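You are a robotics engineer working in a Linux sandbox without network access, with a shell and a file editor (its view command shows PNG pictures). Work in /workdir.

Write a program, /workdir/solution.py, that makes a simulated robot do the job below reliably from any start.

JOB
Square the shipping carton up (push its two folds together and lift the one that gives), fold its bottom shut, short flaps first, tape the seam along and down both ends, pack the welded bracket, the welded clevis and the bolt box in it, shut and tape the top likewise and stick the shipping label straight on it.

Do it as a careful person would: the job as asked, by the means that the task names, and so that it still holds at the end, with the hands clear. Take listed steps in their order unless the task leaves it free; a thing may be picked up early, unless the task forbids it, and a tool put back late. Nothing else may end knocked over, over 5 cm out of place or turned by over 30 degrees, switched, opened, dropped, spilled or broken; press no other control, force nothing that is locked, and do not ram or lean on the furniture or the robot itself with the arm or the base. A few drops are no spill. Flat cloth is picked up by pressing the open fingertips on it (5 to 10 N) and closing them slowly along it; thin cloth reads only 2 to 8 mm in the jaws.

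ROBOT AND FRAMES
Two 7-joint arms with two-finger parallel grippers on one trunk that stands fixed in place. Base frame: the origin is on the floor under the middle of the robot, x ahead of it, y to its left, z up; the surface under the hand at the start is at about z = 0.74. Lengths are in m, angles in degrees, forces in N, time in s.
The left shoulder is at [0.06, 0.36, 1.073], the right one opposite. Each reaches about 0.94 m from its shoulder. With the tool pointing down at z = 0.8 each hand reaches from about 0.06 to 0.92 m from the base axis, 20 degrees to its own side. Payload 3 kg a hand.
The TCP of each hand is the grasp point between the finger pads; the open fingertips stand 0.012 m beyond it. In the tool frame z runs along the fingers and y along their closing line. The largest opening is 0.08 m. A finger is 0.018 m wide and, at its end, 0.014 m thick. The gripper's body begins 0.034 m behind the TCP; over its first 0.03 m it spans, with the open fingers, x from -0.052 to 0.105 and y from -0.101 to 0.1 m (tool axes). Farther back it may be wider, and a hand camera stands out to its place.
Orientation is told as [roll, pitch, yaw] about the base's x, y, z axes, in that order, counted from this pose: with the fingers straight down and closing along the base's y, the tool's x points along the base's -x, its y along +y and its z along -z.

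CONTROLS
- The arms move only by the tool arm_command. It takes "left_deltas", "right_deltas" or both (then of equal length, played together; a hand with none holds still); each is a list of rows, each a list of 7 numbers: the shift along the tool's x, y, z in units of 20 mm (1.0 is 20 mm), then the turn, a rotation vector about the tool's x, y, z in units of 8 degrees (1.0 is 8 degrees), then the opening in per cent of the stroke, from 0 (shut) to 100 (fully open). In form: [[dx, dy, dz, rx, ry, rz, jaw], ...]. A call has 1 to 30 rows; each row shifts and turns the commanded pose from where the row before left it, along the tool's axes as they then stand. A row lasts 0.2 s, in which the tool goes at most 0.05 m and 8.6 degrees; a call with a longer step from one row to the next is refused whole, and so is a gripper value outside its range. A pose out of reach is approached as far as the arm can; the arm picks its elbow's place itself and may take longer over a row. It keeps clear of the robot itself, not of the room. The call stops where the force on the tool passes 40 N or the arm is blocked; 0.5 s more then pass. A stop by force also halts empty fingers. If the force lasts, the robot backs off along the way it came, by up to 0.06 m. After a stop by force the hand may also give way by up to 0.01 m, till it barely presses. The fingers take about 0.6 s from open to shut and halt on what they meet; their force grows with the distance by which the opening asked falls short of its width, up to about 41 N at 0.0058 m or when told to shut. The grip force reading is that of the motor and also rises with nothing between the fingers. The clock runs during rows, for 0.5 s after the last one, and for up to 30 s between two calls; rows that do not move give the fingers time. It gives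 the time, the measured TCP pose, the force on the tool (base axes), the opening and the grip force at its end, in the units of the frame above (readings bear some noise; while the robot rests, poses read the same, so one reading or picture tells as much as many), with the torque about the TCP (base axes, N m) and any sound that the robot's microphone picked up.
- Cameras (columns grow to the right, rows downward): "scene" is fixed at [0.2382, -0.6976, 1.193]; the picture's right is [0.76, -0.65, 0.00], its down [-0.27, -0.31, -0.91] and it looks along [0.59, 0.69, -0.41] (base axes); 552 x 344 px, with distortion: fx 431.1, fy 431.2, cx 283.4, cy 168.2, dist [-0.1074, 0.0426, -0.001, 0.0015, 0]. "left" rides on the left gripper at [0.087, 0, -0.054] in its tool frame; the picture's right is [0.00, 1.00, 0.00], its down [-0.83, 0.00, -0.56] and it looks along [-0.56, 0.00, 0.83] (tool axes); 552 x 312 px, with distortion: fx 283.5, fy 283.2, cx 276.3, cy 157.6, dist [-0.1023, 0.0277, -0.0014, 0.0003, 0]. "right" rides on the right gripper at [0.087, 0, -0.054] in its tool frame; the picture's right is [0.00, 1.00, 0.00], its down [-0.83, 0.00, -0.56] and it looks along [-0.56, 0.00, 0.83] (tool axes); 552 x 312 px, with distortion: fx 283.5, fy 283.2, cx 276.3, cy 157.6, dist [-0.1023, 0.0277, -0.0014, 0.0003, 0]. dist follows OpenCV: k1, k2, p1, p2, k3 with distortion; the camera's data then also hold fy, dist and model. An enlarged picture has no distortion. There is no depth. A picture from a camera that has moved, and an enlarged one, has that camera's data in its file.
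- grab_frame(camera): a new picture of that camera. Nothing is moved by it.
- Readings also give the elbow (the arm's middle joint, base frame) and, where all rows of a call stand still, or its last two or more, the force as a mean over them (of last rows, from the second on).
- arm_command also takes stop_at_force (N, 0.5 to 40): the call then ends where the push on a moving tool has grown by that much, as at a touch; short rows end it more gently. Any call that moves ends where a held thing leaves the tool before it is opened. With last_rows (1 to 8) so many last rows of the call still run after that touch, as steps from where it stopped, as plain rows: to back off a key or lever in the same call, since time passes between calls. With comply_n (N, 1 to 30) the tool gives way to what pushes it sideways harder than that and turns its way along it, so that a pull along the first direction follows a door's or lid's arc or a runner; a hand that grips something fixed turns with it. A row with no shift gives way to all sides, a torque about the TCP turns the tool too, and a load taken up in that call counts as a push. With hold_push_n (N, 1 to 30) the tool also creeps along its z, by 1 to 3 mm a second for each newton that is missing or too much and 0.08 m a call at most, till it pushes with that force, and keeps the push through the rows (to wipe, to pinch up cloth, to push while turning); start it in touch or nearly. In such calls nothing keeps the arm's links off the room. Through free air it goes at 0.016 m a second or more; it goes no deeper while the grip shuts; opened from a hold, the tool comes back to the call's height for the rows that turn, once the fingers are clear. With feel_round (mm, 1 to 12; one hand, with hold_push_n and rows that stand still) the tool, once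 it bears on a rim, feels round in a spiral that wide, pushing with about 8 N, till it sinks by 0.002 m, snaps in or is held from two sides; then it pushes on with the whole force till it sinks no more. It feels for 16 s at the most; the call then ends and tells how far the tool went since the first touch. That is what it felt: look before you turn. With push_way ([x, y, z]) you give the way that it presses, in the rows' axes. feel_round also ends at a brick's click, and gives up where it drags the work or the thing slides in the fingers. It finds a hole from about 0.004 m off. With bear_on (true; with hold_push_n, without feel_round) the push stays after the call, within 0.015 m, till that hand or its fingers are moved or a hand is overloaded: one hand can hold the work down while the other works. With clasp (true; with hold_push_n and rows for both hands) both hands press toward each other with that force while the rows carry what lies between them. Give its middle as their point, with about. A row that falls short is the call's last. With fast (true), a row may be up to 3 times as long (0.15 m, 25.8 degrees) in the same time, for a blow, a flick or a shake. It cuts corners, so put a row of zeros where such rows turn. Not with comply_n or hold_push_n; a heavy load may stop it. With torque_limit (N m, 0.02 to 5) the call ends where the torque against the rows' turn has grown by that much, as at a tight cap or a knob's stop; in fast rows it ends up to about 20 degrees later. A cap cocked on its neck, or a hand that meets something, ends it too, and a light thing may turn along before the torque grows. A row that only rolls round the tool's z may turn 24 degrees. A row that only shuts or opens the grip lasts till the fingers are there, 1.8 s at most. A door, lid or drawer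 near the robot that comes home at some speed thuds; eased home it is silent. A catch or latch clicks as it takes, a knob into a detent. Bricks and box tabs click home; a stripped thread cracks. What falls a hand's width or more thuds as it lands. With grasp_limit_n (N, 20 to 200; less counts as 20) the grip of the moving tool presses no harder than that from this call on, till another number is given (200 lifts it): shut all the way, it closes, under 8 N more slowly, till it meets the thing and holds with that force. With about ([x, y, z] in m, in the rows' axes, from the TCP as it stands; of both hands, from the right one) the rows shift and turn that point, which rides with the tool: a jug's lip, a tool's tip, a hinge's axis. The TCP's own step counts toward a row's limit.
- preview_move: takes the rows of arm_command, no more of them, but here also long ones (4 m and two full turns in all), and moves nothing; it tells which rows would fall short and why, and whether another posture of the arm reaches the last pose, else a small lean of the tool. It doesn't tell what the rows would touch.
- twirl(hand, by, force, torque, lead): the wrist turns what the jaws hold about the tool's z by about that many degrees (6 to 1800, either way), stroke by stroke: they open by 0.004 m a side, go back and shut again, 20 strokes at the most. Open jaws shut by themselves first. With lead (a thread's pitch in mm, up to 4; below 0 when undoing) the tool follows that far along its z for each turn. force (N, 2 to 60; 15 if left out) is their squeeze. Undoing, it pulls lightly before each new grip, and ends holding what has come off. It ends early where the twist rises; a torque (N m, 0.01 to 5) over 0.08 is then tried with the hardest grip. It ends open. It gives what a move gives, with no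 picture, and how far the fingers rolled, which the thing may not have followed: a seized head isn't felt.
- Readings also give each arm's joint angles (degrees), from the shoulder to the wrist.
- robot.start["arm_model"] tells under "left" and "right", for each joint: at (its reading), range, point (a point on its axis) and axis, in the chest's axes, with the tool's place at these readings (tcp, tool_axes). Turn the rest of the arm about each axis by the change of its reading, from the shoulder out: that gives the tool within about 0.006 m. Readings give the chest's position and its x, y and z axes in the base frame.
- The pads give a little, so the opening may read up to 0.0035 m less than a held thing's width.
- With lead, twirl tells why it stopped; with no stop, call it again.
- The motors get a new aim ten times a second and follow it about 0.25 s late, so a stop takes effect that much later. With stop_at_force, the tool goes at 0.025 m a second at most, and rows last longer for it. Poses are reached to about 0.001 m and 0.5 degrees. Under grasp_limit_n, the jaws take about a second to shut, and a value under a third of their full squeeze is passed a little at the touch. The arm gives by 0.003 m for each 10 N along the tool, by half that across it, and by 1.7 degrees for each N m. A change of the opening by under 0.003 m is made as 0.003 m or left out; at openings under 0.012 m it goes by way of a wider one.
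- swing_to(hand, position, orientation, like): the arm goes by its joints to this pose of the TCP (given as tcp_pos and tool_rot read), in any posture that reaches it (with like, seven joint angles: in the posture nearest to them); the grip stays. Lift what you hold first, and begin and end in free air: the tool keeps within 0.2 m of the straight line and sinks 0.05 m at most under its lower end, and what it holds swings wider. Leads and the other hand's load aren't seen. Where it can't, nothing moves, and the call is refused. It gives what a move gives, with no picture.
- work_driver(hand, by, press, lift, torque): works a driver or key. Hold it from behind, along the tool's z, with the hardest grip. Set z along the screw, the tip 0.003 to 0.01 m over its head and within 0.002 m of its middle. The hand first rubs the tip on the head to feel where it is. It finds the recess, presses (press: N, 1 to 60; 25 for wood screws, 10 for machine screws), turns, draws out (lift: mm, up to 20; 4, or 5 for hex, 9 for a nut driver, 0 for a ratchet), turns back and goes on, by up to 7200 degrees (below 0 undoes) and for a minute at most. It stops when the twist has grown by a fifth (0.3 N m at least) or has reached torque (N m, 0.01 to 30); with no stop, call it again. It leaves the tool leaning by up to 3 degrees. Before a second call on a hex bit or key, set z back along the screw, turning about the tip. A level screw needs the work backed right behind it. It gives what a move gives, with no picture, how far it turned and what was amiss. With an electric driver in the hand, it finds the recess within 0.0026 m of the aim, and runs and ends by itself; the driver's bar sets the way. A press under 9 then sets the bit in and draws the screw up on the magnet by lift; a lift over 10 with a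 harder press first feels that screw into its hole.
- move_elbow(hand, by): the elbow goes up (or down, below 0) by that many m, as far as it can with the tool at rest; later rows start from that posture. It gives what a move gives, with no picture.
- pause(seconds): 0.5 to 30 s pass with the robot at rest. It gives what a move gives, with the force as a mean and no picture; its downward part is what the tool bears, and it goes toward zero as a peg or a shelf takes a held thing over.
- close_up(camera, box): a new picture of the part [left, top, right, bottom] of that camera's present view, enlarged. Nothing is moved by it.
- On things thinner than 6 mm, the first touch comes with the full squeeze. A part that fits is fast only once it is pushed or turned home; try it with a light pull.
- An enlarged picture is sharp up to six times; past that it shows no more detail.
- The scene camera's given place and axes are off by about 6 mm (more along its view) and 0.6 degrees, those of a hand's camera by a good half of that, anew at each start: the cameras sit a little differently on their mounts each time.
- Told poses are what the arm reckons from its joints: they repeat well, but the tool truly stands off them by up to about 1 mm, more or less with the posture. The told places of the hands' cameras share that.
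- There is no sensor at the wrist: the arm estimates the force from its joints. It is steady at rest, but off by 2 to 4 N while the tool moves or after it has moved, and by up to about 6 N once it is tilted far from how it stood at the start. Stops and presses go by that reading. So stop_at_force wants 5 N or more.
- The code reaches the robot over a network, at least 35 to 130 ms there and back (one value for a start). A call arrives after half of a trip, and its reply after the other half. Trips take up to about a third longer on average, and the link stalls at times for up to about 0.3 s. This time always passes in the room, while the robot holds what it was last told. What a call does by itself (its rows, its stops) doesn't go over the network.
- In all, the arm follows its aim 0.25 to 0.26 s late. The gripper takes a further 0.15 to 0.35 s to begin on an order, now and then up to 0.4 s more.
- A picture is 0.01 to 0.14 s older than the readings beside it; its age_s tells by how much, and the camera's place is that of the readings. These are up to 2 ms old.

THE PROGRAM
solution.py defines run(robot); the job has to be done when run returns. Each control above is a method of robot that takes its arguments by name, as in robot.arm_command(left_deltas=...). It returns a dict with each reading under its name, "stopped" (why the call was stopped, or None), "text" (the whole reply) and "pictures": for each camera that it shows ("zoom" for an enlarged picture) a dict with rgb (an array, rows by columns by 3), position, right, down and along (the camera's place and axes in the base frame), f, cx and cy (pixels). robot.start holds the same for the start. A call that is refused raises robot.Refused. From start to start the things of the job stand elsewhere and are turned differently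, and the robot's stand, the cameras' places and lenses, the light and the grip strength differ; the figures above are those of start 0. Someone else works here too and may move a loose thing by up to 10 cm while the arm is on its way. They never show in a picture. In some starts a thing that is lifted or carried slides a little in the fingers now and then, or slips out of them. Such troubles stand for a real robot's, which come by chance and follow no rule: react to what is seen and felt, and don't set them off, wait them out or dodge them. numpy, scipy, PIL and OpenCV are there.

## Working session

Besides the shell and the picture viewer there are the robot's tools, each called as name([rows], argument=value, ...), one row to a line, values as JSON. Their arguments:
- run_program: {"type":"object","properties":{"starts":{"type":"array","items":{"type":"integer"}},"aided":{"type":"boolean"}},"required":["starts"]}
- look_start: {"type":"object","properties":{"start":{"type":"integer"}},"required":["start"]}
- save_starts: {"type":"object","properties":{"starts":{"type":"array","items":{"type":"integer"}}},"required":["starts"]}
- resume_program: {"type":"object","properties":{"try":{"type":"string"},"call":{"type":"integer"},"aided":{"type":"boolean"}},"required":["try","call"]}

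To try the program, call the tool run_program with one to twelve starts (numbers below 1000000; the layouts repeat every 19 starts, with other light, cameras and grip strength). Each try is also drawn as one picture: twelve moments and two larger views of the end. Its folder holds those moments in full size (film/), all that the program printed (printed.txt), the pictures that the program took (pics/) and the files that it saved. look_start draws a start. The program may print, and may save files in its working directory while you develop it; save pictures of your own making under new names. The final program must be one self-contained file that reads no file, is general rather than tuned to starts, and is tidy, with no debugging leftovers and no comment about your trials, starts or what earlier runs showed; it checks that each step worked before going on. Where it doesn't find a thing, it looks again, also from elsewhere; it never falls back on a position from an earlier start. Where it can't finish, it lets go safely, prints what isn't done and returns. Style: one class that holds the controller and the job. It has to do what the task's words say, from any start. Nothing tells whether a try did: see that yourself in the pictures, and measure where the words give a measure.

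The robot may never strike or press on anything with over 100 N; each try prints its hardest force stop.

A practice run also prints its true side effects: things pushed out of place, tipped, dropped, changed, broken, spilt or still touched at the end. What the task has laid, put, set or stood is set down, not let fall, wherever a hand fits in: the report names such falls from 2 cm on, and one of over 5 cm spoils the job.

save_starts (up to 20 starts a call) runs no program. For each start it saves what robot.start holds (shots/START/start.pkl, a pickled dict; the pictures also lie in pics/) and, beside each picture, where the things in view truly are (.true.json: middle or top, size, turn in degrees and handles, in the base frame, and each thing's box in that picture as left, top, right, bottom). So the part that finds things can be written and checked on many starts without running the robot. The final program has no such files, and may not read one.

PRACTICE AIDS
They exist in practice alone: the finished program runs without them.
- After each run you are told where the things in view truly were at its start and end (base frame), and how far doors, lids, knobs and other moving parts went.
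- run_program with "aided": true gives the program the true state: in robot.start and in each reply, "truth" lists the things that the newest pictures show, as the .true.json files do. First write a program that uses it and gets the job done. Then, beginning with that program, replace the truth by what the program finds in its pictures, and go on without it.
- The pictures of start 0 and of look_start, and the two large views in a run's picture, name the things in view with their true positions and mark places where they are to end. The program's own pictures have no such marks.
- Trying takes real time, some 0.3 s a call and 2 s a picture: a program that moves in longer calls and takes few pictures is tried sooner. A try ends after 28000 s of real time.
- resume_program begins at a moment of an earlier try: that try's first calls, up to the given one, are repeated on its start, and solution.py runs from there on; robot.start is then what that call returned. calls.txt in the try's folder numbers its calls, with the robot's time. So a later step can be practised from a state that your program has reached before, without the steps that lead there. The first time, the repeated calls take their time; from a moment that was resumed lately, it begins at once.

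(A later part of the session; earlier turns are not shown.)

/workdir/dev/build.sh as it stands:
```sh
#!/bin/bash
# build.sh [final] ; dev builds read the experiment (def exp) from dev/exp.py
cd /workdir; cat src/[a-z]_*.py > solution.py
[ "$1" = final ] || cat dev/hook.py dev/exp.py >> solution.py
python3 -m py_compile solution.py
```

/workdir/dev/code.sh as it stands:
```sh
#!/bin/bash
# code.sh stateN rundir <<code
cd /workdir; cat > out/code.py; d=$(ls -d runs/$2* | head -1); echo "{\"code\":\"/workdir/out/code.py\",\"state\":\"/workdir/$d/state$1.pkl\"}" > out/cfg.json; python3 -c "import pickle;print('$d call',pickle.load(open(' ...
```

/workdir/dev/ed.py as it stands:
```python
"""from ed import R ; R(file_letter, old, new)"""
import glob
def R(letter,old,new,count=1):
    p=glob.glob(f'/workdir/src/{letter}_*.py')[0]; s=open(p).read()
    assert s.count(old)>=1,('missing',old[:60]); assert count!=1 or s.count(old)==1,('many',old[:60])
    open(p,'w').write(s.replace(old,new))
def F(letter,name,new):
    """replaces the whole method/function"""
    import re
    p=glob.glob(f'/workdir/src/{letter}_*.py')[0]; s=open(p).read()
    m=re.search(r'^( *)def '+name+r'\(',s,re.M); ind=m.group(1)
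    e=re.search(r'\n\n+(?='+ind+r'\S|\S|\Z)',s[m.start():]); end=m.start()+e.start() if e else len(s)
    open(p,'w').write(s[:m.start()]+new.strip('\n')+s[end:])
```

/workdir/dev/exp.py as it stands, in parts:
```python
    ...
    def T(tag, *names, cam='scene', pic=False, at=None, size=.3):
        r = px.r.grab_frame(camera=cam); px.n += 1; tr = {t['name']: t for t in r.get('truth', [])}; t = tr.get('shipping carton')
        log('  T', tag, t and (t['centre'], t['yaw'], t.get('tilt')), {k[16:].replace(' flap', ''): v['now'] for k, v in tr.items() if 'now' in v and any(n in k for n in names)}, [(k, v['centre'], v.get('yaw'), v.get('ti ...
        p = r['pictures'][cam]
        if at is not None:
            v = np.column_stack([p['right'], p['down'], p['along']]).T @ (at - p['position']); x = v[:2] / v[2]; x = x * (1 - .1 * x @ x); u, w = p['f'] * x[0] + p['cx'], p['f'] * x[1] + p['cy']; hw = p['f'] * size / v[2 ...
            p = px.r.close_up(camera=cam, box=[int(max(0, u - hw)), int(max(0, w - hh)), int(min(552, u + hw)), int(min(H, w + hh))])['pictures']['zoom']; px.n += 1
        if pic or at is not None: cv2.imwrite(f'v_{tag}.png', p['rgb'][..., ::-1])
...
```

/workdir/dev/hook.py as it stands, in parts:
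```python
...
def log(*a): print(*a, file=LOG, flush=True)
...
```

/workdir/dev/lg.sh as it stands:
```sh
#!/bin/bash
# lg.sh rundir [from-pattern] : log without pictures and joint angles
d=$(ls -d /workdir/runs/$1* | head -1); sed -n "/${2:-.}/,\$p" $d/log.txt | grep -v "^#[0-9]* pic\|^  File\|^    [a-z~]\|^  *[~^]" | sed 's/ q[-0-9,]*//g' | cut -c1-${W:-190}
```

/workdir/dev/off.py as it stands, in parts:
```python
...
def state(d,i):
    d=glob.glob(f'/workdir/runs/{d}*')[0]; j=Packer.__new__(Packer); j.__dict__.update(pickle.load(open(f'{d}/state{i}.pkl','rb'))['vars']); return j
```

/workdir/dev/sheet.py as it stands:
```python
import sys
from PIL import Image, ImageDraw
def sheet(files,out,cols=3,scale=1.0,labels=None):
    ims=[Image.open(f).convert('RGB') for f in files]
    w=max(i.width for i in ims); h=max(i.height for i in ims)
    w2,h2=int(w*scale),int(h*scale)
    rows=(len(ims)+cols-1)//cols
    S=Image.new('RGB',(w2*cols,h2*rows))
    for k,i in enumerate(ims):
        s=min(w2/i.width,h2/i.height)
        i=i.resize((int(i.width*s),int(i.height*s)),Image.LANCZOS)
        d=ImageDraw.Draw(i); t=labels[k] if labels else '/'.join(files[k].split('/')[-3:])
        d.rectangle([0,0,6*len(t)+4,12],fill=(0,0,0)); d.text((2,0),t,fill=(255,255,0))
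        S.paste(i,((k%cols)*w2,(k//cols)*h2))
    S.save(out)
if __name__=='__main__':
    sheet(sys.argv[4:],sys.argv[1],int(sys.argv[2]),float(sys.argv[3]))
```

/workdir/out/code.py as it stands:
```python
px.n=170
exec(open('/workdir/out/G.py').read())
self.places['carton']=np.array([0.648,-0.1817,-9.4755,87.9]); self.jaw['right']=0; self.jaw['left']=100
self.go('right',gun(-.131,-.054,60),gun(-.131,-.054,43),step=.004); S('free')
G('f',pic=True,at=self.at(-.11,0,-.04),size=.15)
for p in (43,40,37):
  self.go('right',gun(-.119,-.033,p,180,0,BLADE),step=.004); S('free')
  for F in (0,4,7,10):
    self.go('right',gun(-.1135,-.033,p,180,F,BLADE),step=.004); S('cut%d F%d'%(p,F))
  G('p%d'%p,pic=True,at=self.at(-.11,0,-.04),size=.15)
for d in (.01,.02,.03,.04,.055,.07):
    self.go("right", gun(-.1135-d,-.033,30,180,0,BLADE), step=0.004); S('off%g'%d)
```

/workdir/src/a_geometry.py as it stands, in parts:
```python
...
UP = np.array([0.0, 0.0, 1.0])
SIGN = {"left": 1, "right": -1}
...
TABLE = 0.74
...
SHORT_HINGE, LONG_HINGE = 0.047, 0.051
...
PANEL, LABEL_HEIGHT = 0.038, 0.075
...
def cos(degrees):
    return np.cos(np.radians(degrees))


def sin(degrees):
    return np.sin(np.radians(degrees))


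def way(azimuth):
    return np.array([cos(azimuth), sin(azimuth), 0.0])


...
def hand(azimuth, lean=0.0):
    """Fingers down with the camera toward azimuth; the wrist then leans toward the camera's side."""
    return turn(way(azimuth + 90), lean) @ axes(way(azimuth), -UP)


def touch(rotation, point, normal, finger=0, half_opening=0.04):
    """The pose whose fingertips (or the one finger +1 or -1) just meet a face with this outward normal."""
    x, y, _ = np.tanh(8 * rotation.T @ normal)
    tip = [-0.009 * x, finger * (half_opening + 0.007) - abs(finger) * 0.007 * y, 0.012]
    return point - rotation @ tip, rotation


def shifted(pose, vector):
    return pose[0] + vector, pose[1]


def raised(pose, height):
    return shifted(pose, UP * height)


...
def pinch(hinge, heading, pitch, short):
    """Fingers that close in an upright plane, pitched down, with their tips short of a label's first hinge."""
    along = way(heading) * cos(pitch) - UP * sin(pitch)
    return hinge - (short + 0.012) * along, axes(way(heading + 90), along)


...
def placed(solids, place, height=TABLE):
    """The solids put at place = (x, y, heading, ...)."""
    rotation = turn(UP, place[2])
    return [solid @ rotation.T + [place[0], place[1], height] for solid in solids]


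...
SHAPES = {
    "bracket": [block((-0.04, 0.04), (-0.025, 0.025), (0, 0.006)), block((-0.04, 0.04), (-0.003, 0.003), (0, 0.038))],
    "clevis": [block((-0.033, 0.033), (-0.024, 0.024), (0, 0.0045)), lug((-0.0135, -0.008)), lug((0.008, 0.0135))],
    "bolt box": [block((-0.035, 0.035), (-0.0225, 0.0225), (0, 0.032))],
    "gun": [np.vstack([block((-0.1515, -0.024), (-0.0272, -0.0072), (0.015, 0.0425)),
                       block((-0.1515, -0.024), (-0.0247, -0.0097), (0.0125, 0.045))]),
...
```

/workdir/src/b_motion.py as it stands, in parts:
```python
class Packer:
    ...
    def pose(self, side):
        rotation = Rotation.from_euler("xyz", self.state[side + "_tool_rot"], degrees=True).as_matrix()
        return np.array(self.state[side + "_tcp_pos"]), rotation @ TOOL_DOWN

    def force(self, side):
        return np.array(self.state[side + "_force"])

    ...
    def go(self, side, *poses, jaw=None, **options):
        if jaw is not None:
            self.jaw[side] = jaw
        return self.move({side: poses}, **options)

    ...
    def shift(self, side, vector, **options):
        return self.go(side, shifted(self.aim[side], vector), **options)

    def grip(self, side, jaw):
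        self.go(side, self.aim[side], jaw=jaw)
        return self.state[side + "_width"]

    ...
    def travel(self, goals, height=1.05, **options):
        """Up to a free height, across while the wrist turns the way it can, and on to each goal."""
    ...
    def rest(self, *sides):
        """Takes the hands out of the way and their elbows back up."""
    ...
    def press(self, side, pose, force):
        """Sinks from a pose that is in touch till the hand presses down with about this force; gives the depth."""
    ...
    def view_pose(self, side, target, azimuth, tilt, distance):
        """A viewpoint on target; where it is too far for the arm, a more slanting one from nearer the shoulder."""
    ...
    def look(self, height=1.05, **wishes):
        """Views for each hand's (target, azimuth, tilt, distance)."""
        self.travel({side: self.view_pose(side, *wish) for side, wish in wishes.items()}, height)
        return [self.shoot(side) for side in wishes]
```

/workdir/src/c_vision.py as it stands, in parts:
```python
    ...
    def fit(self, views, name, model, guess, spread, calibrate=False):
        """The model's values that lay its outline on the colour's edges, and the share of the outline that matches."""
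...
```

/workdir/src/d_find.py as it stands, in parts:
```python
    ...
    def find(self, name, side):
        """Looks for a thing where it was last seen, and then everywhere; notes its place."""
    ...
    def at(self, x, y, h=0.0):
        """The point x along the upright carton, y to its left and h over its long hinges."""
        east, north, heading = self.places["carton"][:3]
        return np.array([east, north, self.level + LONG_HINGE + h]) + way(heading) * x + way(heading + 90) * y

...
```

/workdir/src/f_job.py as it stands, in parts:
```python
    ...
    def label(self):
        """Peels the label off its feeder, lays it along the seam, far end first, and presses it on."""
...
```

```bash
cd /workdir; W=260 dev/lg.sh 073 "step 6" | grep -v "^     truth" | cut -c1-250 | sed -n '1,200p' | grep -v "tape_end" | cut -c1-230
```

```text
==== step 6 fold the top shut after call 294 {'carton': [0.676, -0.18, -8.451, 92.361], 'gun': [0.745, -0.451, 9.734], 'feeder': [0.821, 0.141, -0.201]} 0.528 0.5079999999999999
#295 585 look/travel L 645,5,1058 F-1,2,1 w70.7 R 708,-364,1059 F-0,-0,0 w54.2
  >> find_standing (0, -75) [ 0.6745 -0.19   -2.875  92.2823] [  0.2667 -74.689    0.0193 -73.818 ] match 0.93
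#298 590 rest/travel L 501,500,1070 F-1,2,-0 w70.7 R 499,-500,1070 F-0,-0,0 w54.2
#299 593 fold_top/rest R 500,-500,1070 F0,-2,0 w54.2
#300 598 crease_each_short/travel L 679,-114,868 F-3,1,1 w4.0
#301 600 fold_top/crease_each_short L 680,-115,855 F-5,-1,12 w4.3
#302 604 crease_each_short/travel R 538,-209,917 F-1,-0,-0 w48.0
#303 609 fold_top/crease_each_short R 616,-214,828 F0,-1,4 w48.4
#304 612 fold_top/crease_each_short R 591,-212,885 F-2,-1,-1 w48.0
#305 614 crease_each_short/travel R 807,-222,915 F1,-1,-1 w48.0
#306 620 fold_top/crease_each_short R 729,-218,827 F0,-1,3 w48.0
#307 621 fold_top/crease_each_short R 754,-220,884 F-2,-1,-0 w48.0
#308 623 fold_top/crease_each_short L 680,-114,949 F-4,2,-0 w4.0 R 755,-220,984 F-1,-1,-0 w48.0
#309 626 raise_longs/travel L 684,-19,854 F-3,2,1 w63.9 R 665,-362,855 F-1,-2,0 w64.2
#310 631 fold_top/raise_longs L 680,-98,912 F-4,3,0 w63.9 R 669,-283,912 F-1,-4,1 w64.2
#311 633 fold_top/raise_longs L 683,-54,900 F-3,1,1 w63.9 R 667,-326,900 F-0,-2,1 w64.2
#312 634 fold_top/raise_longs L 682,-55,980 F-3,1,0 w63.9 R 667,-326,980 F-0,-2,-1 w64.2
#313 636 look/travel L 643,-6,1058 F-1,2,-1 w63.9 R 707,-374,1058 F-2,-1,1 w64.2
  >> find_standing (60, -27) [ 0.6741 -0.1891 -2.9318 92.3754] [ 62.8591 -28.0066  61.4315 -28.8091] match 0.97
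#316 639 tuck_longs/travel L 683,-35,988 F-4,1,2 w79.7 R 672,-235,974 F0,-1,0 w80.0
#317 641 fold_top/tuck_longs L 682,-52,899 F-3,1,2 w79.7 R 671,-235,904 F0,-2,0 w80.0
#318 643 fold_top/tuck_longs R 671,-236,836 F0,-1,6 w80.0
#319 649 fold_top/tuck_longs L 678,-150,880 F-5,3,6 w79.7
#320 650 fold_top/tuck_longs L 677,-154,869 F-4,2,6 w79.7 R 672,-235,966 F-1,-2,-0 w80.0
#321 652 fold_top/tuck_longs R 666,-335,894 F-0,-1,2 w48.0
#322 659 fold_top/tuck_longs R 672,-225,871 F-1,-4,6 w48.0
#323 660 fold_top/tuck_longs R 672,-225,868 F-2,-6,5 w48.0
#324 661 fold_top/hold_longs L 677,-156,859 F-5,1,6 w79.7 R 672,-223,858 F-2,-3,9 w48.0
#325 663 fold_top/hold_longs L 678,-112,902 F-4,1,2 w79.7
#326 664 fold_top/hold_longs L 679,-105,925 F-4,1,2 w0.0g32
#327 669 fold_top/hold_longs L 606,-170,861 F0,4,4 w0.0g32
#328 670 fold_top/hold_longs L 603,-187,860 F-1,5,5 w36.3
#329 672 hold_longs/press L 603,-187,859 F-1,4,6 w36.3
#330 672 hold_longs/press L 603,-187,859 F-2,6,10 w36.3
#331 674 fold_top/hold_longs R 672,-243,956 F-1,-2,0 w48.0
==== step 7 tape the top after call 331 {'carton': [0.674, -0.189, -2.932, 92.375], 'gun': [0.745, -0.451, 9.734], 'feeder': [0.821, 0.141, -0.201]} 0.528 0.5079999999999999
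#332 677 look/travel R 707,-373,1059 F-0,-1,-0 w48.0
#334 679 look/travel R 777,-390,1054 F-0,-1,-0 w48.0
  >> find_standing (90, 90) [ 0.6731 -0.1897 -3.5709 94.1295] [ 90.     102.6499  91.8899  92.274 ] match 0.97
#336 683 look/travel R 725,-469,940 F-2,-0,-0 w48.0
  >> spot gun [ 0.7454 -0.4517  9.7348] match 0.97 truth ([0.747, -0.452, 0.769], 10.0, 0)
#338 687 take_gun/travel R 706,-476,829 F-1,-0,0 w80.0
#339 690 tape_once/take_gun R 705,-476,770 F-2,-2,2 w80.0
#340 691 take_gun/grip R 706,-476,769 F-2,-1,2 w22.0g41
#341 692 tape_once/take_gun R 705,-476,798 F-1,-2,-4 w22.0g41
#342 697 tape_once/draw_tape R 830,-199,1008 F-2,-2,-3 w22.0g42
#343 699 tape_once/draw_tape R 822,-199,974 F-2,-2,-3 w22.0g41
#348 712 tape_once/draw_tape R 797,-197,1049 F-1,-3,-3 w22.0g41
#349 713 tape_once/draw_tape R 796,-197,1046 F0,-2,7 w22.0g41 !! heard: rip
#350 717 tape_once/draw_tape R 692,-190,1046 F0,-3,8 w22.0g41 !! heard: rip, rip
#351 718 tape_once/draw_tape L 602,-187,884 F-1,2,0 w36.0
#352 720 tape_once/draw_tape L 677,-138,889 F-4,1,2 w79.7
#353 722 tape_once/draw_tape L 677,-138,859 F-5,1,5 w79.7
#354 723 draw_tape/press L 677,-138,859 F-7,2,11 w79.7
#355 724 draw_tape/press L 677,-138,858 F-8,3,15 w79.7
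#356 724 draw_tape/press L 677,-138,858 F-8,3,16 w79.7
#357 728 tape_once/draw_tape R 569,-183,1046 F0,-2,6 w22.0g41 !! heard: rip, rip, rip
#358 734 tape_once/draw_tape R 400,-173,957 F-1,-3,-2 w22.0g41
#363 744 tape_once/draw_tape R 400,-174,909 F-1,-3,-3 w22.0g41
#364 746 draw_tape/cut_tape R 440,-175,940 F-2,-2,-4 w22.0g41
#365 748 draw_tape/cut_tape R 448,-176,941 F-7,-3,-1 w22.0g41 !! heard: rip
#366 748 draw_tape/cut_tape R 447,-176,946 F-1,-2,-2 w22.0g41
#367 750 draw_tape/cut_tape R 457,-176,948 F-10,-3,-1 w22.0g40 !! heard: snap
#368 753 tape_once/draw_tape R 481,-178,1053 F-2,-1,-2 w22.0g41
#369 758 tape_once/return_gun R 707,-476,817 F-2,-1,-4 w22.0g40
#370 759 return_gun/set_down R 707,-476,779 F-2,-1,-5 w22.0g41
#371 760 return_gun/set_down R 706,-476,769 F-1,0,-4 w22.0g41 !! stopped in row 1 (right hand): the force on the tool changed by as much as was asked; the commanded pose now lies on the row's line, as far along as the tool got
#372 762 set_down/grip R 707,-476,769 F-0,-0,1 w48.0
#373 763 return_gun/set_down R 706,-476,868 F-1,-1,-1 w48.0
#374 764 repeat/tape_once L 679,-137,937 F-4,1,1 w79.7
#375 769 look/travel L 642,-4,1065 F-2,2,-0 w79.7 R 707,-374,1059 F-2,-1,-0 w48.0
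  >> find_standing (90, 90, 35) [ 0.6765 -0.1899 -2.531  92.2543] [88.1633 99.1932 90.1116 91.0246] match 0.85
#378 772 look/travel L 646,-5,1066 F-2,2,-1 w79.7 R 710,-374,1059 F-2,-0,-0 w48.0
#381 776 rest/travel L 499,500,1074 F-1,1,1 w79.7
#382 779 look/travel R 771,-194,930 F-2,-2,1 w48.0
#384 785 look/travel R 585,-185,930 F-2,-1,0 w48.0
  >> taped () True
#386 790 look/travel R 726,-470,941 F-2,-2,-2 w48.0
  >> spot gun [ 0.7483 -0.4504  9.8019] match 0.96 truth ([0.749, -0.451, 0.769], 10.0, 0)
==== step 8 stick the label on after call 387 {'carton': [0.676, -0.19, -2.531, 92.254], 'gun': [0.748, -0.45, 9.802], 'feeder': [0.821, 0.141, -0.201]} 0.528 0.5079999999999999
#388 794 rest/travel R 501,-499,1071 F-1,-1,1 w48.0
#389 798 look/travel L 767,143,968 F0,2,0 w79.7
  >> spot feeder [ 0.8224  0.1418 -0.1988] match 0.99 truth ([0.846, 0.14, 0.777], -90.0, 0)
#391 802 label/travel L 707,144,903 F-1,2,2 w47.7
#392 804 label L 727,143,842 F-2,2,3 w47.7
#393 805 label L 768,143,842 F-23,5,8 w48.7
#394 807 label/grip L 777,143,842 F-2,2,2 w0.0g30
#395 810 label L 747,143,962 F-0,2,2 w0.0g31
#396 813 label L 655,-188,991 F-2,4,3 w0.0g31
#397 814 label L 655,-188,943 F-1,3,3 w0.0g31
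#398 819 label L 638,-186,884 F-0,3,2 w0.0g30
#399 820 label/grip L 638,-187,884 F-0,3,2 w9.9
#400 822 label L 618,-187,914 F-0,1,2 w9.9
#401 824 label L 587,-187,973 F-1,3,1 w9.9
#402 829 rest/travel L 498,500,1074 F-1,2,0 w9.9
#403 834 label/travel R 717,-192,864 F-1,-1,-0 w40.0
#404 836 label R 717,-192,857 F-3,-2,6 w40.0
#405 838 label/travel R 679,-190,864 F-1,-2,0 w40.0
#406 839 label R 679,-190,856 F-4,-2,6 w40.0
#407 841 label/travel R 641,-188,864 F-0,-2,-0 w40.0
#408 842 label R 641,-188,856 F-3,-2,6 w40.0
#409 844 label R 641,-188,904 F-1,-1,-1 w40.0
==== end after call 409
#410 847 rest/travel R 500,-499,1071 F-1,0,-1 w40.0
```

```bash
cd /workdir/dev; python3 - <<'E'
from ed import *
R('b','''                self.aim.update({side: self.pose(side) for side in routes})
''','''                self.aim.update({side: self.pose(side) for side in (SIGN if self.state["stopped"] else routes)})
''')
R('b','''        self.travel({side: self.view_pose(side, *wish) for side, wish in wishes.items()}, height)
''','''        self.travel({side: self.view_pose(side, *wish) for side, wish in wishes.items()}, height)
        self.aim.update({side: self.pose(side) for side in wishes if np.linalg.norm(self.pose(side)[0] - self.aim[side][0]) > 0.0025})
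''')
E
cd ..; W=260 dev/lg.sh 073 "step 5" | grep "put_in\|find_standing\|pick \|packed" | cut -c1-200 | head -50; grep "truth \[" runs/073_start0/log.txt | cut -c1-60 | head -20
```

```text
  >> find_standing (0, -75) [ 0.6766 -0.1783 -8.3897 92.4413] [  0.1627 -74.3632   0.0173 -73.5416] match 0.88
#203 405 relay/pick L 572,451,827 F-1,0,-0 w31.9
#204 408 relay/pick L 573,451,767 F-1,2,-0 w31.9
#206 411 relay/pick L 572,451,797 F-0,2,-3 w5.9g41
#217 431 put_in/pick R 576,181,845 F0,-0,0 w32.2
#218 434 put_in/pick R 575,180,785 F-0,-0,1 w32.2
#220 436 put_in/pick R 574,180,815 F-0,-0,-2 w5.6g41
#221 440 put_in/travel R 727,-156,928 F-2,-1,-2 w5.6g40
#222 442 repeat/put_in R 727,-156,838 F-2,-0,-3 w5.6g41
#223 444 repeat/put_in R 727,-156,810 F-0,1,2 w5.6g41
#224 445 put_in/grip R 727,-156,810 F-0,-1,2 w15.5
#225 447 repeat/put_in R 727,-156,978 F-1,-0,0 w15.5
  >> packed ('bracket',) True
  >> find_standing (0, -75) [ 0.6764 -0.178  -8.3709 92.304 ] [  0.1362 -74.3908   0.0959 -73.1752] match 0.88
#236 466 relay/pick L 705,286,827 F0,2,1 w52.7
#237 469 relay/pick L 706,287,768 F-0,2,0 w52.7
#239 472 relay/pick L 706,287,798 F0,2,-1 w27.9g41
#250 492 put_in/pick R 575,184,846 F-1,-2,-0 w53.0
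#251 494 put_in/pick R 575,184,786 F-0,0,-1 w53.0
#253 497 put_in/pick R 575,184,815 F0,0,-3 w27.6g41
#254 502 put_in/travel R 716,-218,928 F-1,-1,-2 w27.6g41
#255 503 repeat/put_in R 716,-217,838 F-1,-0,-2 w27.6g41
#256 505 repeat/put_in R 716,-217,810 F-3,-2,7 w27.6g41
#257 507 put_in/grip R 716,-217,810 F0,0,1 w37.5
#258 509 repeat/put_in R 716,-218,977 F-0,-0,-1 w37.5
  >> packed ('clevis',) True
  >> find_standing (0, -75) [ 0.6763 -0.1796 -8.4509 92.3605] [  0.3095 -74.3253   0.1946 -73.556 ] match 0.89
#270 530 relay/pick L 574,334,822 F0,2,0 w71.0
#271 533 relay/pick L 575,334,762 F1,2,2 w71.0
#273 536 relay/pick L 574,334,792 F-1,2,-1 w44.6g41
#284 555 put_in/pick R 548,274,838 F-1,-2,-0 w70.7
#285 558 put_in/pick R 548,274,778 F-0,-1,0 w70.7
#287 561 put_in/pick R 548,273,809 F-1,-0,-1 w44.3g41
#288 567 put_in/travel R 631,-173,927 F-1,0,-1 w44.3g41
#289 568 repeat/put_in R 630,-172,837 F-1,0,0 w44.3g41
#290 570 repeat/put_in R 631,-172,810 F-2,0,8 w44.3g41
#291 572 put_in/grip R 631,-172,811 F-2,1,2 w54.2
#292 574 repeat/put_in R 631,-173,977 F0,-1,-1 w54.2
  >> packed ('bolt box',) True
  >> find_standing (0, -75) [ 0.6745 -0.19   -2.875  92.2823] [  0.2667 -74.689    0.0193 -73.818 ] match 0.93
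  >> find_standing (60, -27) [ 0.6741 -0.1891 -2.9318 92.3754] [ 62.8591 -28.0066  61.4315 -28.8091] match 0.97
  >> find_standing (90, 90) [ 0.6731 -0.1897 -3.5709 94.1295] [ 90.     102.6499  91.8899  92.274 ] match 0.97
  >> find_standing (90, 90, 35) [ 0.6765 -0.1899 -2.531  92.2543] [88.1633 99.1932 90.1116 91.0246] match 0.85
     truth [0.669, -0.255, 0.792] 172.0 90 {'back top': -73.
     truth [0.669, -0.255, 0.793] 172.0 90 {'back top': -73.
     truth [0.669, -0.257, 0.792] 172.0 90 {'back top': -73.
     truth [0.674, -0.268, 0.792] 177.0 90 {'front top': -73
     truth [0.674, -0.267, 0.792] 177.0 90 {'back top': -27.
     truth [0.674, -0.267, 0.792] 177.0 90 {'right top': 89.
     truth [0.676, -0.267, 0.792] 177.0 90 {'front top': 90.
```

```bash
cd /workdir/dev; python3 - <<'E'
from ed import *
R('f','''        self.travel({"right": raised(pose, 0.12)}, 0.945, step=0.035)
        self.go("right", raised(pose, 0.03), step=0.02)
''','''        self.travel({"right": (self.at(0, 0.14, 0.1), pose[1])}, 0.943, step=0.035)
        self.go("right", (self.at(0, y, 0.1), pose[1]), raised(pose, 0.12), step=0.035)
        self.go("right", raised(pose, 0.03), step=0.02)
''')
E
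cd ..
dev/code.sh 8 073 <<'E'
self.label()
v=self.look(right=(self.at(0,0,0),self.heading+180,10,0.24))
T('a','label','feeder',cam='right',pic=True)
log(self.fit(v,'label',lambda p: placed(SHAPES['label'],p,self.level+LONG_HINGE+0.003),self.places['carton'][:3],(0.03,0.03,10)), self.places['carton'])
self.rest('right')
self.find('feeder','left')
T('b','label','feeder',cam='left',pic=True)
E
```

```text
runs/073_start0 call 387
```

resume_program(try="073_start0", call=387, aided=true)

```text
start 0: the program ran to its end; ended at 862 s after 37 calls; force stops 0; side effects: dp label is still touched; picture: runs/074_start0/film.png
truly, at the start (base frame, m): shipping carton middle [0.73, -0.075, 0.742], turned -90.0 degrees; welded bracket middle [0.712, 0.127, 0.759], turned -101.0 degrees; shipping carton inside top [0.685, -0.075, 0.818], turned -90.0 degrees; welded clevis middle [0.706, 0.284, 0.759], turned 32.0 degrees; bolt box middle [0.587, 0.106, 0.756], turned 147.0 degrees; shipping label middle [0.82, 0.14, 0.815], turned -90.0 degrees; shipping carton back bottom flap middle [0.641, -0.225, 0.751], turned to 0.0 degrees (shut 90.0, open 0.0); shipping carton right bottom flap middle [0.645, -0.26, 0.744], turned to -0.0 degrees (shut 90.0, open 0.0); shipping carton back wall middle [0.73, -0.225, 0.751], turned to 178.0 degrees (shut 90.0, open 0.0); shipping carton right wall middle [0.73, -0.26, 0.744], turned to 2.0 degrees (shut 90.0, open 0.0); shipping carton front bottom flap middle [0.641, -0.075, 0.742], turned to 0.0 degrees (shut 90.0, open 0.0); shipping carton left bottom flap middle [0.645, -0.04, 0.748], turned to 0.0 degrees (shut 90.0, open 0.0); shipping carton back top flap middle [0.819, -0.225, 0.751], turned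 to 0.0 degrees (shut 90.0, open 0.0); shipping carton right top flap middle [0.815, -0.26, 0.744], turned to -0.0 degrees (shut 90.0, open 0.0); label feeder middle [0.846, 0.14, 0.777], turned -90.0 degrees; shipping carton left wall middle [0.73, -0.04, 0.748], turned to 2.0 degrees (shut 90.0, open 0.0)
truly, at the end (base frame, m): shipping carton middle [0.677, -0.267, 0.792], turned 177.0 degrees; shipping label middle [0.784, 0.143, 0.905], turned -21.0 degrees; label feeder middle [0.846, 0.14, 0.777], turned -90.0 degrees; shipping carton back wall middle [0.677, -0.113, 0.792], turned to 92.6 degrees (shut 90.0, open 0.0); shipping carton back top flap middle [0.675, -0.151, 0.843], turned to 90.2 degrees (shut 90.0, open 0.0); shipping carton left top flap middle [0.75, -0.195, 0.839], turned to 89.9 degrees (shut 90.0, open 0.0); shipping carton left wall middle [0.788, -0.195, 0.792], turned to 87.4 degrees (shut 90.0, open 0.0); shipping carton right top flap middle [0.603, -0.185, 0.839], turned to 89.9 degrees (shut 90.0, open 0.0); shipping carton front top flap middle [0.678, -0.229, 0.843], turned to 90.2 degrees (shut 90.0, open 0.0); red tape gun middle [0.749, -0.451, 0.769], turned 10.0 degrees; shipping carton right wall middle [0.565, -0.185, 0.792], turned to 87.4 degrees (shut 90.0, open 0.0); shipping carton front bottom flap middle [0.678, -0.229, 0.742], turned to 90.0 degrees (shut 90.0, open 0.0)
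truly, parts that move: shipping carton back bottom flap turns from 90 (shut) to 0 (open) degrees: 0 at the start, 0 to 90 on the way, 90 at the end; shipping carton right bottom flap turns from 90 (shut) to 0 (open) degrees: -0 at the start, -0 to -0 on the way, -0 at the end; shipping carton back wall turns from 90 (shut) to 0 (open) degrees: 178 at the start, 92.5 to 178 on the way, 92.6 at the end; shipping carton right wall turns from 90 (shut) to 0 (open) degrees: 2 at the start, 2 to 87.5 on the way, 87.4 at the end; shipping carton front bottom flap turns from 90 (shut) to 0 (open) degrees: 0 at the start, 0 to 90.1 on the way, 90 at the end; shipping carton left bottom flap turns from 90 (shut) to 0 (open) degrees: 0 at the start, 0 to 0 on the way, 0 at the end; shipping carton back top flap turns from 90 (shut) to 0 (open) degrees: 0 at the start, -89.4 to 90.3 on the way, 90.2 at the end; shipping carton right top flap turns from 90 (shut) to 0 (open) degrees: -0 at the start, -0 to 120.5 on the way, 89.9 at the end
```

```bash
cd /workdir; W=260 dev/lg.sh 074; python3 dev/sheet.py out/a.png 2 1 runs/074_start0/v_a.png runs/074_start0/v_b.png
```

```text
#388 794 rest/travel R 501,-499,1070 F-1,-1,1 w48.0
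#389 797 look/travel L 767,144,969 F-1,2,0 w79.7
  >> spot feeder [0.8221 0.1414 0.3895] match 1.00 truth ([0.846, 0.14, 0.777], -90.0, 0)
#391 803 label/travel L 705,140,896 F-1,3,2 w47.7
#392 804 label L 726,140,836 F-1,3,2 w47.7
#393 806 label L 776,140,836 F-2,3,1 w47.7
#394 808 label/grip L 777,140,836 F0,1,4 w0.3g41
#395 812 label L 746,140,956 F-1,3,2 w0.3g41
#396 814 label L 652,-190,984 F-2,4,2 w0.3g41
#397 815 label L 652,-190,935 F-2,5,2 w0.3g41
#398 820 label L 634,-189,876 F-1,2,1 w0.3g41
#399 821 label/grip L 634,-189,876 F-1,2,1 w10.2
#400 823 label L 614,-188,906 F-1,2,1 w10.2
#401 824 label L 584,-187,966 F-1,2,-0 w10.2
#402 829 rest/travel L 500,500,1070 F-1,2,0 w10.2
#403 835 label/travel R 717,-192,864 F-2,-1,-0 w40.0
#404 836 label R 716,-192,857 F-2,-2,6 w40.0
#405 838 label/travel R 679,-190,864 F-1,-1,0 w40.0
#406 840 label R 679,-190,857 F-3,-1,6 w40.0
#407 841 label/travel R 641,-188,864 F-0,-0,0 w40.0
#408 843 label R 641,-188,857 F-4,-2,5 w39.7
#409 844 label R 641,-188,904 F-0,-1,0 w40.0
#410 846 look/travel R 695,-191,996 F-0,0,-1 w40.0
  T a ([0.677, -0.267, 0.792], 177.0, 90) {} [('shipping label', [0.507, 0.496, 1.011], -10.0, 90), ('label feeder', [0.846, 0.14, 0.777], -90.0, 0)] L [0.8, 1.7, 0.7] R [-0.2, 0.0, -1.1]
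(array([ 0.6765, -0.1899, -2.531 ]), np.float64(0.0)) [ 0.6765 -0.1899 -2.531  92.2543]
#413 850 rest/travel R 500,-500,1069 F0,-0,-1 w40.0
#414 853 look/travel L 766,140,962 F-0,2,1 w8.7
  >> spot feeder None match 0.34 truth ([0.846, 0.14, 0.777], -90.0, 0)
#416 856 look/travel L 625,120,1087 F-0,2,-0 w8.7 R 626,-400,1086 F-1,-0,-0 w40.0
  >> spot feeder None match 0.11 truth ([0.846, 0.14, 0.777], -90.0, 0)
#419 858 look/travel L 630,12,1086 F-1,3,0 w8.7 R 631,-653,1085 F-1,-1,0 w40.0
  >> spot feeder [ 0.8229  0.1434 -0.0246] match 1.00 truth ([0.846, 0.14, 0.777], -90.0, 0)
#422 861 look/travel L 767,143,962 F-2,3,1 w8.7
  >> spot feeder [0.8205 0.1412 0.2921] match 1.00 truth ([0.846, 0.14, 0.777], -90.0, 0)
  T b ([0.677, -0.267, 0.792], 177.0, 90) {} [('shipping label', [0.784, 0.142, 0.905], -22.0, 84), ('label feeder', [0.846, 0.14, 0.777], -90.0, 0)] L [-1.5, 2.9, 0.6] R [-1.4, -0.9, -0.6]
```

View /workdir/runs/074_start0/film.png

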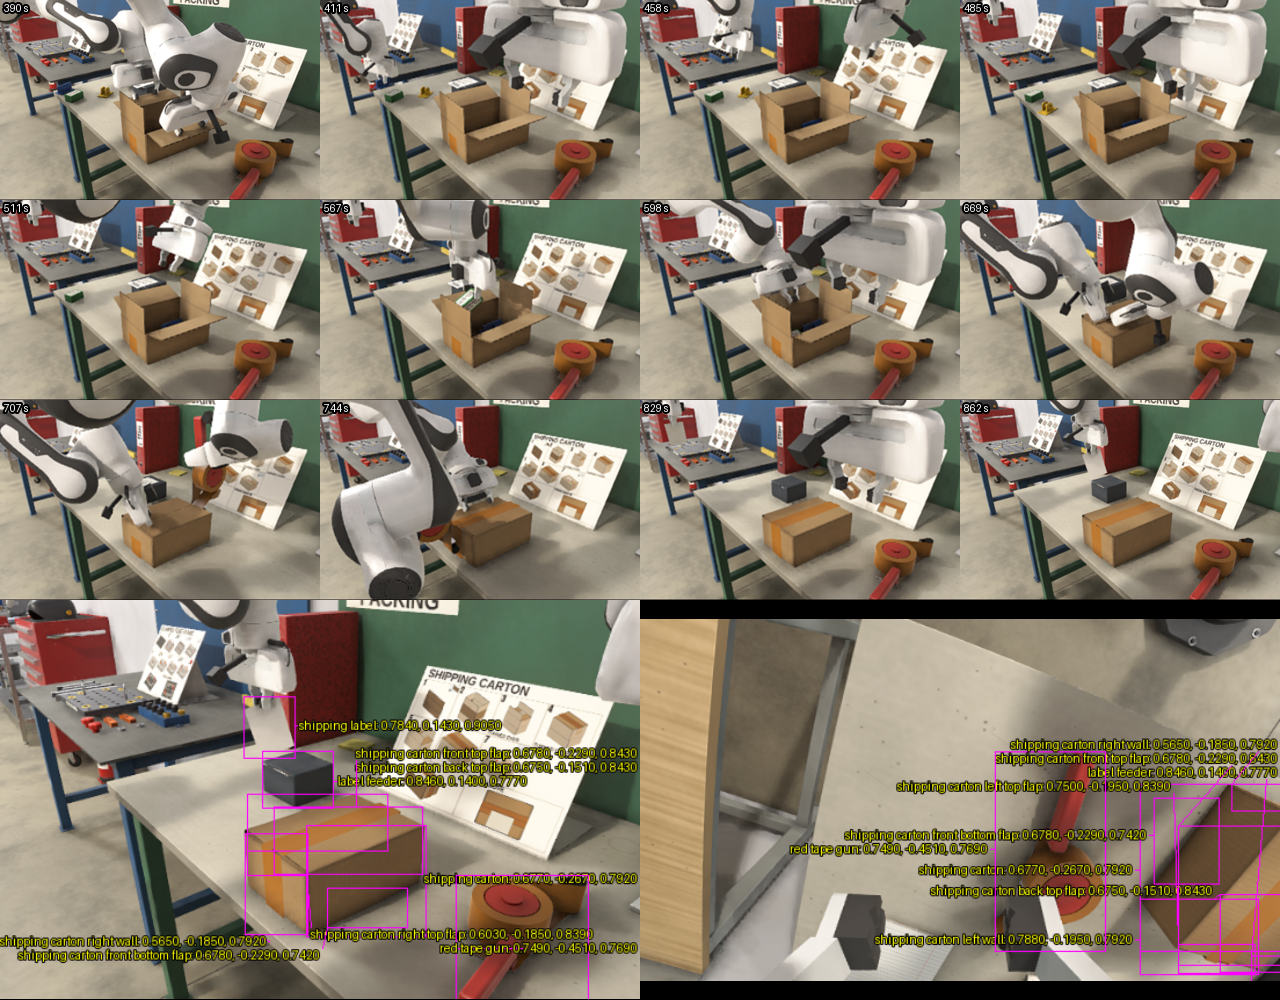

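```bash
cd /workdir/dev; python3 - <<'E'
from ed import *
F('f','label','''
    def take_label(self):
        """Pinches the label's free end and peels it off the feeder."""
        x, y, heading = self.find("feeder", "left")
        grasp = pinch(np.array([x, y, TABLE + LABEL_HEIGHT + 0.001]) - way(heading) * PANEL / 2, heading, 36, 0.022)
        self.jaw["left"] = 60
        self.travel({"left": shifted(grasp, -way(heading) * 0.07 + UP * 0.06)})
        self.go("left", shifted(grasp, -way(heading) * 0.05), step=0.02)
        if self.go("left", grasp, stop_at_force=9):
            raise RuntimeError("a finger met the feeder")
        self.grip("left", 0)
        self.go("left", *[shifted(grasp, -way(heading) * back + UP * up) for back, up in ((0.005, 0.02), (0.015, 0.05), (0.03, 0.12))],
                step=0.01)

    def lay_label(self):
        """Lays the label along the seam, far end first, pushes it on and slides the fingers off it."""
        def pose(slope):
            hinge = self.at(1.5 * PANEL, 0, 0.002) + 2 * PANEL * (UP * sin(slope) - way(self.heading) * cos(slope))
            return pinch(hinge, self.heading, np.interp(slope, (0, 50), (55, 33)), 0.024)

        self.go("left", raised(pose(50), 0.06))
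        self.go("left", raised(pose(50), 0.01), step=0.02)
        self.go("left", *[pose(slope) for slope in range(50, 9, -5)], step=0.005)
        idle = self.force("left")[2]
        self.go("left", pose(5), pose(0), step=0.005)
        self.press("left", pose(0), idle + 10)
        self.T('p','label',cam='right',at=self.at(0,0,0.02))
        self.grip("left", 12)
        self.shift("left", -0.036 * self.aim["left"][1][:, 2], step=0.004)
        self.T('q','label',cam='right',at=self.at(0,0,0.02))
        self.shift("left", [-0.03, 0, 0.06])

    def rub_label(self):
        self.jaw["right"] = 50
        for panel in (1, 0, -1):
            pad = touch(hand(self.heading + 180), self.at(panel * PANEL, 0, 0.002), UP)
            self.travel({"right": raised(pad, 0.006)}, 0.88, step=0.02)
            self.go("right", raised(pad, -0.004), step=0.002)
        self.shift("right", UP * 0.05, step=0.02)

    def label(self):
        self.take_label()
        self.lay_label()
        self.rest("left")
        self.rub_label()
''')
E
cd ..; dev/code.sh 8 073 <<'E'
self.look(right=(self.at(0,0,0),-80,62,0.35),height=0.98)
self.label()
v=self.look(right=(self.at(0,0,0),self.heading+180,10,0.24))
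T('a','label','feeder',cam='right',pic=True)
log(self.fit(v,'label',lambda p: placed(SHAPES['label'],p,self.level+LONG_HINGE+0.003),self.places['carton'][:3],(0.03,0.03,10)), self.places['carton'])
self.rest('right')
self.find('feeder','left')
T('b','label','feeder',cam='left',pic=True)
E
```

```text
runs/073_start0 call 387
```

resume_program(try="073_start0", call=387, aided=true)

```text
start 0: the program ran to its end; ended at 805 s after 7 calls; force stops 0; side effects: dp label is still touched; picture: runs/075_start0/film.png
truly, at the start (base frame, m): shipping carton middle [0.73, -0.075, 0.742], turned -90.0 degrees; welded bracket middle [0.712, 0.127, 0.759], turned -101.0 degrees; shipping carton inside top [0.685, -0.075, 0.818], turned -90.0 degrees; welded clevis middle [0.706, 0.284, 0.759], turned 32.0 degrees; bolt box middle [0.587, 0.106, 0.756], turned 147.0 degrees; shipping label middle [0.82, 0.14, 0.815], turned -90.0 degrees; shipping carton back bottom flap middle [0.641, -0.225, 0.751], turned to 0.0 degrees (shut 90.0, open 0.0); shipping carton right bottom flap middle [0.645, -0.26, 0.744], turned to -0.0 degrees (shut 90.0, open 0.0); shipping carton back wall middle [0.73, -0.225, 0.751], turned to 178.0 degrees (shut 90.0, open 0.0); shipping carton right wall middle [0.73, -0.26, 0.744], turned to 2.0 degrees (shut 90.0, open 0.0); shipping carton front bottom flap middle [0.641, -0.075, 0.742], turned to 0.0 degrees (shut 90.0, open 0.0); shipping carton left bottom flap middle [0.645, -0.04, 0.748], turned to 0.0 degrees (shut 90.0, open 0.0); shipping carton back top flap middle [0.819, -0.225, 0.751], turned to 0.0 degrees (shut 90.0, open 0.0); shipping carton right top flap middle [0.815, -0.26, 0.744], turned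 to -0.0 degrees (shut 90.0, open 0.0); label feeder middle [0.846, 0.14, 0.777], turned -90.0 degrees; shipping carton left wall middle [0.73, -0.04, 0.748], turned to 2.0 degrees (shut 90.0, open 0.0)
truly, at the end (base frame, m): shipping carton middle [0.676, -0.267, 0.792], turned 177.0 degrees; shipping label middle [0.82, 0.14, 0.815], turned -90.0 degrees; label feeder middle [0.846, 0.14, 0.777], turned -90.0 degrees; shipping carton front top flap middle [0.678, -0.229, 0.843], turned to 90.2 degrees (shut 90.0, open 0.0); red tape gun middle [0.749, -0.451, 0.769], turned 10.0 degrees; shipping carton left top flap middle [0.75, -0.195, 0.839], turned to 90.0 degrees (shut 90.0, open 0.0); shipping carton back wall middle [0.677, -0.113, 0.792], turned to 92.6 degrees (shut 90.0, open 0.0); shipping carton right top flap middle [0.603, -0.185, 0.839], turned to 90.0 degrees (shut 90.0, open 0.0); shipping carton back top flap middle [0.675, -0.151, 0.843], turned to 90.3 degrees (shut 90.0, open 0.0); shipping carton left wall middle [0.788, -0.195, 0.792], turned to 87.4 degrees (shut 90.0, open 0.0); shipping carton front bottom flap middle [0.678, -0.229, 0.742], turned to 90.0 degrees (shut 90.0, open 0.0); shipping carton right wall middle [0.565, -0.185, 0.792], turned to 87.4 degrees (shut 90.0, open 0.0); sticky notes middle [1.17, 0.29, 0.745], turned -78.0 degrees; leaflet middle [1.099, -0.17, 0.873], turned -90.0 degrees
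truly, parts that move: shipping carton back bottom flap turns from 90 (shut) to 0 (open) degrees: 0 at the start, 0 to 0 on the way, 0 at the end; shipping carton right bottom flap turns from 90 (shut) to 0 (open) degrees: -0 at the start, -0 to -0 on the way, -0 at the end; shipping carton back wall turns from 90 (shut) to 0 (open) degrees: 178 at the start, 92.6 to 178 on the way, 92.6 at the end; shipping carton right wall turns from 90 (shut) to 0 (open) degrees: 2 at the start, 2 to 87.4 on the way, 87.4 at the end; shipping carton front bottom flap turns from 90 (shut) to 0 (open) degrees: 0 at the start, 0 to 90 on the way, 90 at the end; shipping carton left bottom flap turns from 90 (shut) to 0 (open) degrees: 0 at the start, 0 to 0 on the way, 0 at the end; shipping carton back top flap turns from 90 (shut) to 0 (open) degrees: 0 at the start, 0 to 90.3 on the way, 90.3 at the end; shipping carton right top flap turns from 90 (shut) to 0 (open) degrees: -0 at the start, -0 to 90 on the way, 90 at the end
RuntimeError: a finger met the feeder
```

```bash
cd /workdir; W=360 dev/lg.sh 075 | head; grep -h "label" runs/074_start0/log.txt | head -12 | cut -c1-120
```

```text
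#388 792 look/travel R 714,-394,1001 F-1,-2,0 w48.0
#390 796 look/travel L 767,143,969 F1,2,0 w79.7
  >> spot feeder [0.8225 0.1416 0.1917] match 1.00 truth ([0.846, 0.14, 0.777], -90.0, 0)
#392 801 take_label/travel L 705,142,896 F-2,3,2 w47.7
#393 802 label/take_label L 726,141,836 F0,3,2 w47.7
#394 805 label/take_label L 774,141,835 F-1,3,2 w47.7 !! stopped in row 2 (left hand): the force on the tool changed by as much as was asked; the commanded pose now lies on the row's line, as far along as the tool got
Traceback (most recent call last):
RuntimeError: a finger met the feeder

#391 803 label/travel L 705,140,896 F-1,3,2 w47.7 q29,30,-12,108,-130,15,57
#392 804 label L 726,140,836 F-1,3,2 w47.7 q27,40,-10,101,-136,17,64
#393 806 label L 776,140,836 F-2,3,1 w47.7 q25,47,-11,89,-128,11,56
#394 808 label/grip L 777,140,836 F0,1,4 w0.3g41 q25,47,-11,89,-128,11,56
#395 812 label L 746,140,956 F-1,3,2 w0.3g41 q32,31,-21,101,-112,6,39
#396 814 label L 652,-190,984 F-2,4,2 w0.3g41 q52,40,-7,84,-74,34,13
#397 815 label L 652,-190,935 F-2,5,2 w0.3g41 q53,45,-9,83,-78,32,20
#398 820 label L 634,-189,876 F-1,2,1 w0.3g41 q41,49,7,81,-54,34,-8
#399 821 label/grip L 634,-189,876 F-1,2,1 w10.2 q41,49,7,81,-54,34,-8
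#400 823 label L 614,-188,906 F-1,2,1 w10.2 q41,43,7,86,-54,35,-7
#401 824 label L 584,-187,966 F-1,2,-0 w10.2 q41,34,9,92,-51,39,-8
#403 835 label/travel R 717,-192,864 F-2,-1,-0 w40.0 q7,37,8,97,-7,46,21
```

```bash
cd /workdir/dev; python3 - <<'E'
from ed import *
R('f','''        self.jaw["left"] = 60
        self.travel({"left": shifted(grasp''','''        self.jaw["left"] = 90
        self.travel({"left": shifted(grasp''')
E
cd ..; dev/build.sh
```

```text
(no output)
```

resume_program(try="073_start0", call=387, aided=true)

```text
start 0: the program ran to its end; ended at 854 s after 37 calls; force stops 0; side effects: none; picture: runs/076_start0/film.png
truly, at the start (base frame, m): shipping carton middle [0.73, -0.075, 0.742], turned -90.0 degrees; welded bracket middle [0.712, 0.127, 0.759], turned -101.0 degrees; shipping carton inside top [0.685, -0.075, 0.818], turned -90.0 degrees; welded clevis middle [0.706, 0.284, 0.759], turned 32.0 degrees; bolt box middle [0.587, 0.106, 0.756], turned 147.0 degrees; shipping label middle [0.82, 0.14, 0.815], turned -90.0 degrees; shipping carton back bottom flap middle [0.641, -0.225, 0.751], turned to 0.0 degrees (shut 90.0, open 0.0); shipping carton right bottom flap middle [0.645, -0.26, 0.744], turned to -0.0 degrees (shut 90.0, open 0.0); shipping carton back wall middle [0.73, -0.225, 0.751], turned to 178.0 degrees (shut 90.0, open 0.0); shipping carton right wall middle [0.73, -0.26, 0.744], turned to 2.0 degrees (shut 90.0, open 0.0); shipping carton front bottom flap middle [0.641, -0.075, 0.742], turned to 0.0 degrees (shut 90.0, open 0.0); shipping carton left bottom flap middle [0.645, -0.04, 0.748], turned to 0.0 degrees (shut 90.0, open 0.0); shipping carton back top flap middle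 [0.819, -0.225, 0.751], turned to 0.0 degrees (shut 90.0, open 0.0); shipping carton right top flap middle [0.815, -0.26, 0.744], turned to -0.0 degrees (shut 90.0, open 0.0); label feeder middle [0.846, 0.14, 0.777], turned -90.0 degrees; shipping carton left wall middle [0.73, -0.04, 0.748], turned to 2.0 degrees (shut 90.0, open 0.0)
truly, at the end (base frame, m): shipping carton middle [0.677, -0.267, 0.792], turned 177.0 degrees; shipping label middle [0.678, -0.192, 0.845], turned -93.0 degrees; label feeder middle [0.846, 0.14, 0.777], turned -90.0 degrees; shipping carton back wall middle [0.677, -0.113, 0.792], turned to 92.6 degrees (shut 90.0, open 0.0); shipping carton back top flap middle [0.675, -0.151, 0.843], turned to 90.2 degrees (shut 90.0, open 0.0); shipping carton left top flap middle [0.75, -0.195, 0.839], turned to 89.9 degrees (shut 90.0, open 0.0); shipping carton left wall middle [0.789, -0.195, 0.792], turned to 87.4 degrees (shut 90.0, open 0.0); shipping carton right top flap middle [0.603, -0.185, 0.839], turned to 89.9 degrees (shut 90.0, open 0.0); shipping carton front top flap middle [0.678, -0.229, 0.843], turned to 90.2 degrees (shut 90.0, open 0.0); red tape gun middle [0.749, -0.451, 0.769], turned 10.0 degrees; shipping carton right wall middle [0.565, -0.185, 0.792], turned to 87.4 degrees (shut 90.0, open 0.0); shipping carton front bottom flap middle [0.678, -0.229, 0.742], turned to 90.0 degrees (shut 90.0, open 0.0)
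truly, parts that move: shipping carton back bottom flap turns from 90 (shut) to 0 (open) degrees: 0 at the start, 0 to 0 on the way, 0 at the end; shipping carton right bottom flap turns from 90 (shut) to 0 (open) degrees: -0 at the start, -0 to -0 on the way, -0 at the end; shipping carton back wall turns from 90 (shut) to 0 (open) degrees: 178 at the start, 92.6 to 178 on the way, 92.6 at the end; shipping carton right wall turns from 90 (shut) to 0 (open) degrees: 2 at the start, 2 to 87.4 on the way, 87.4 at the end; shipping carton front bottom flap turns from 90 (shut) to 0 (open) degrees: 0 at the start, 0 to 90 on the way, 90 at the end; shipping carton left bottom flap turns from 90 (shut) to 0 (open) degrees: 0 at the start, 0 to 0 on the way, 0 at the end; shipping carton back top flap turns from 90 (shut) to 0 (open) degrees: 0 at the start, 0 to 90.3 on the way, 90.2 at the end; shipping carton right top flap turns from 90 (shut) to 0 (open) degrees: -0 at the start, -0 to 90 on the way, 89.9 at the end
```

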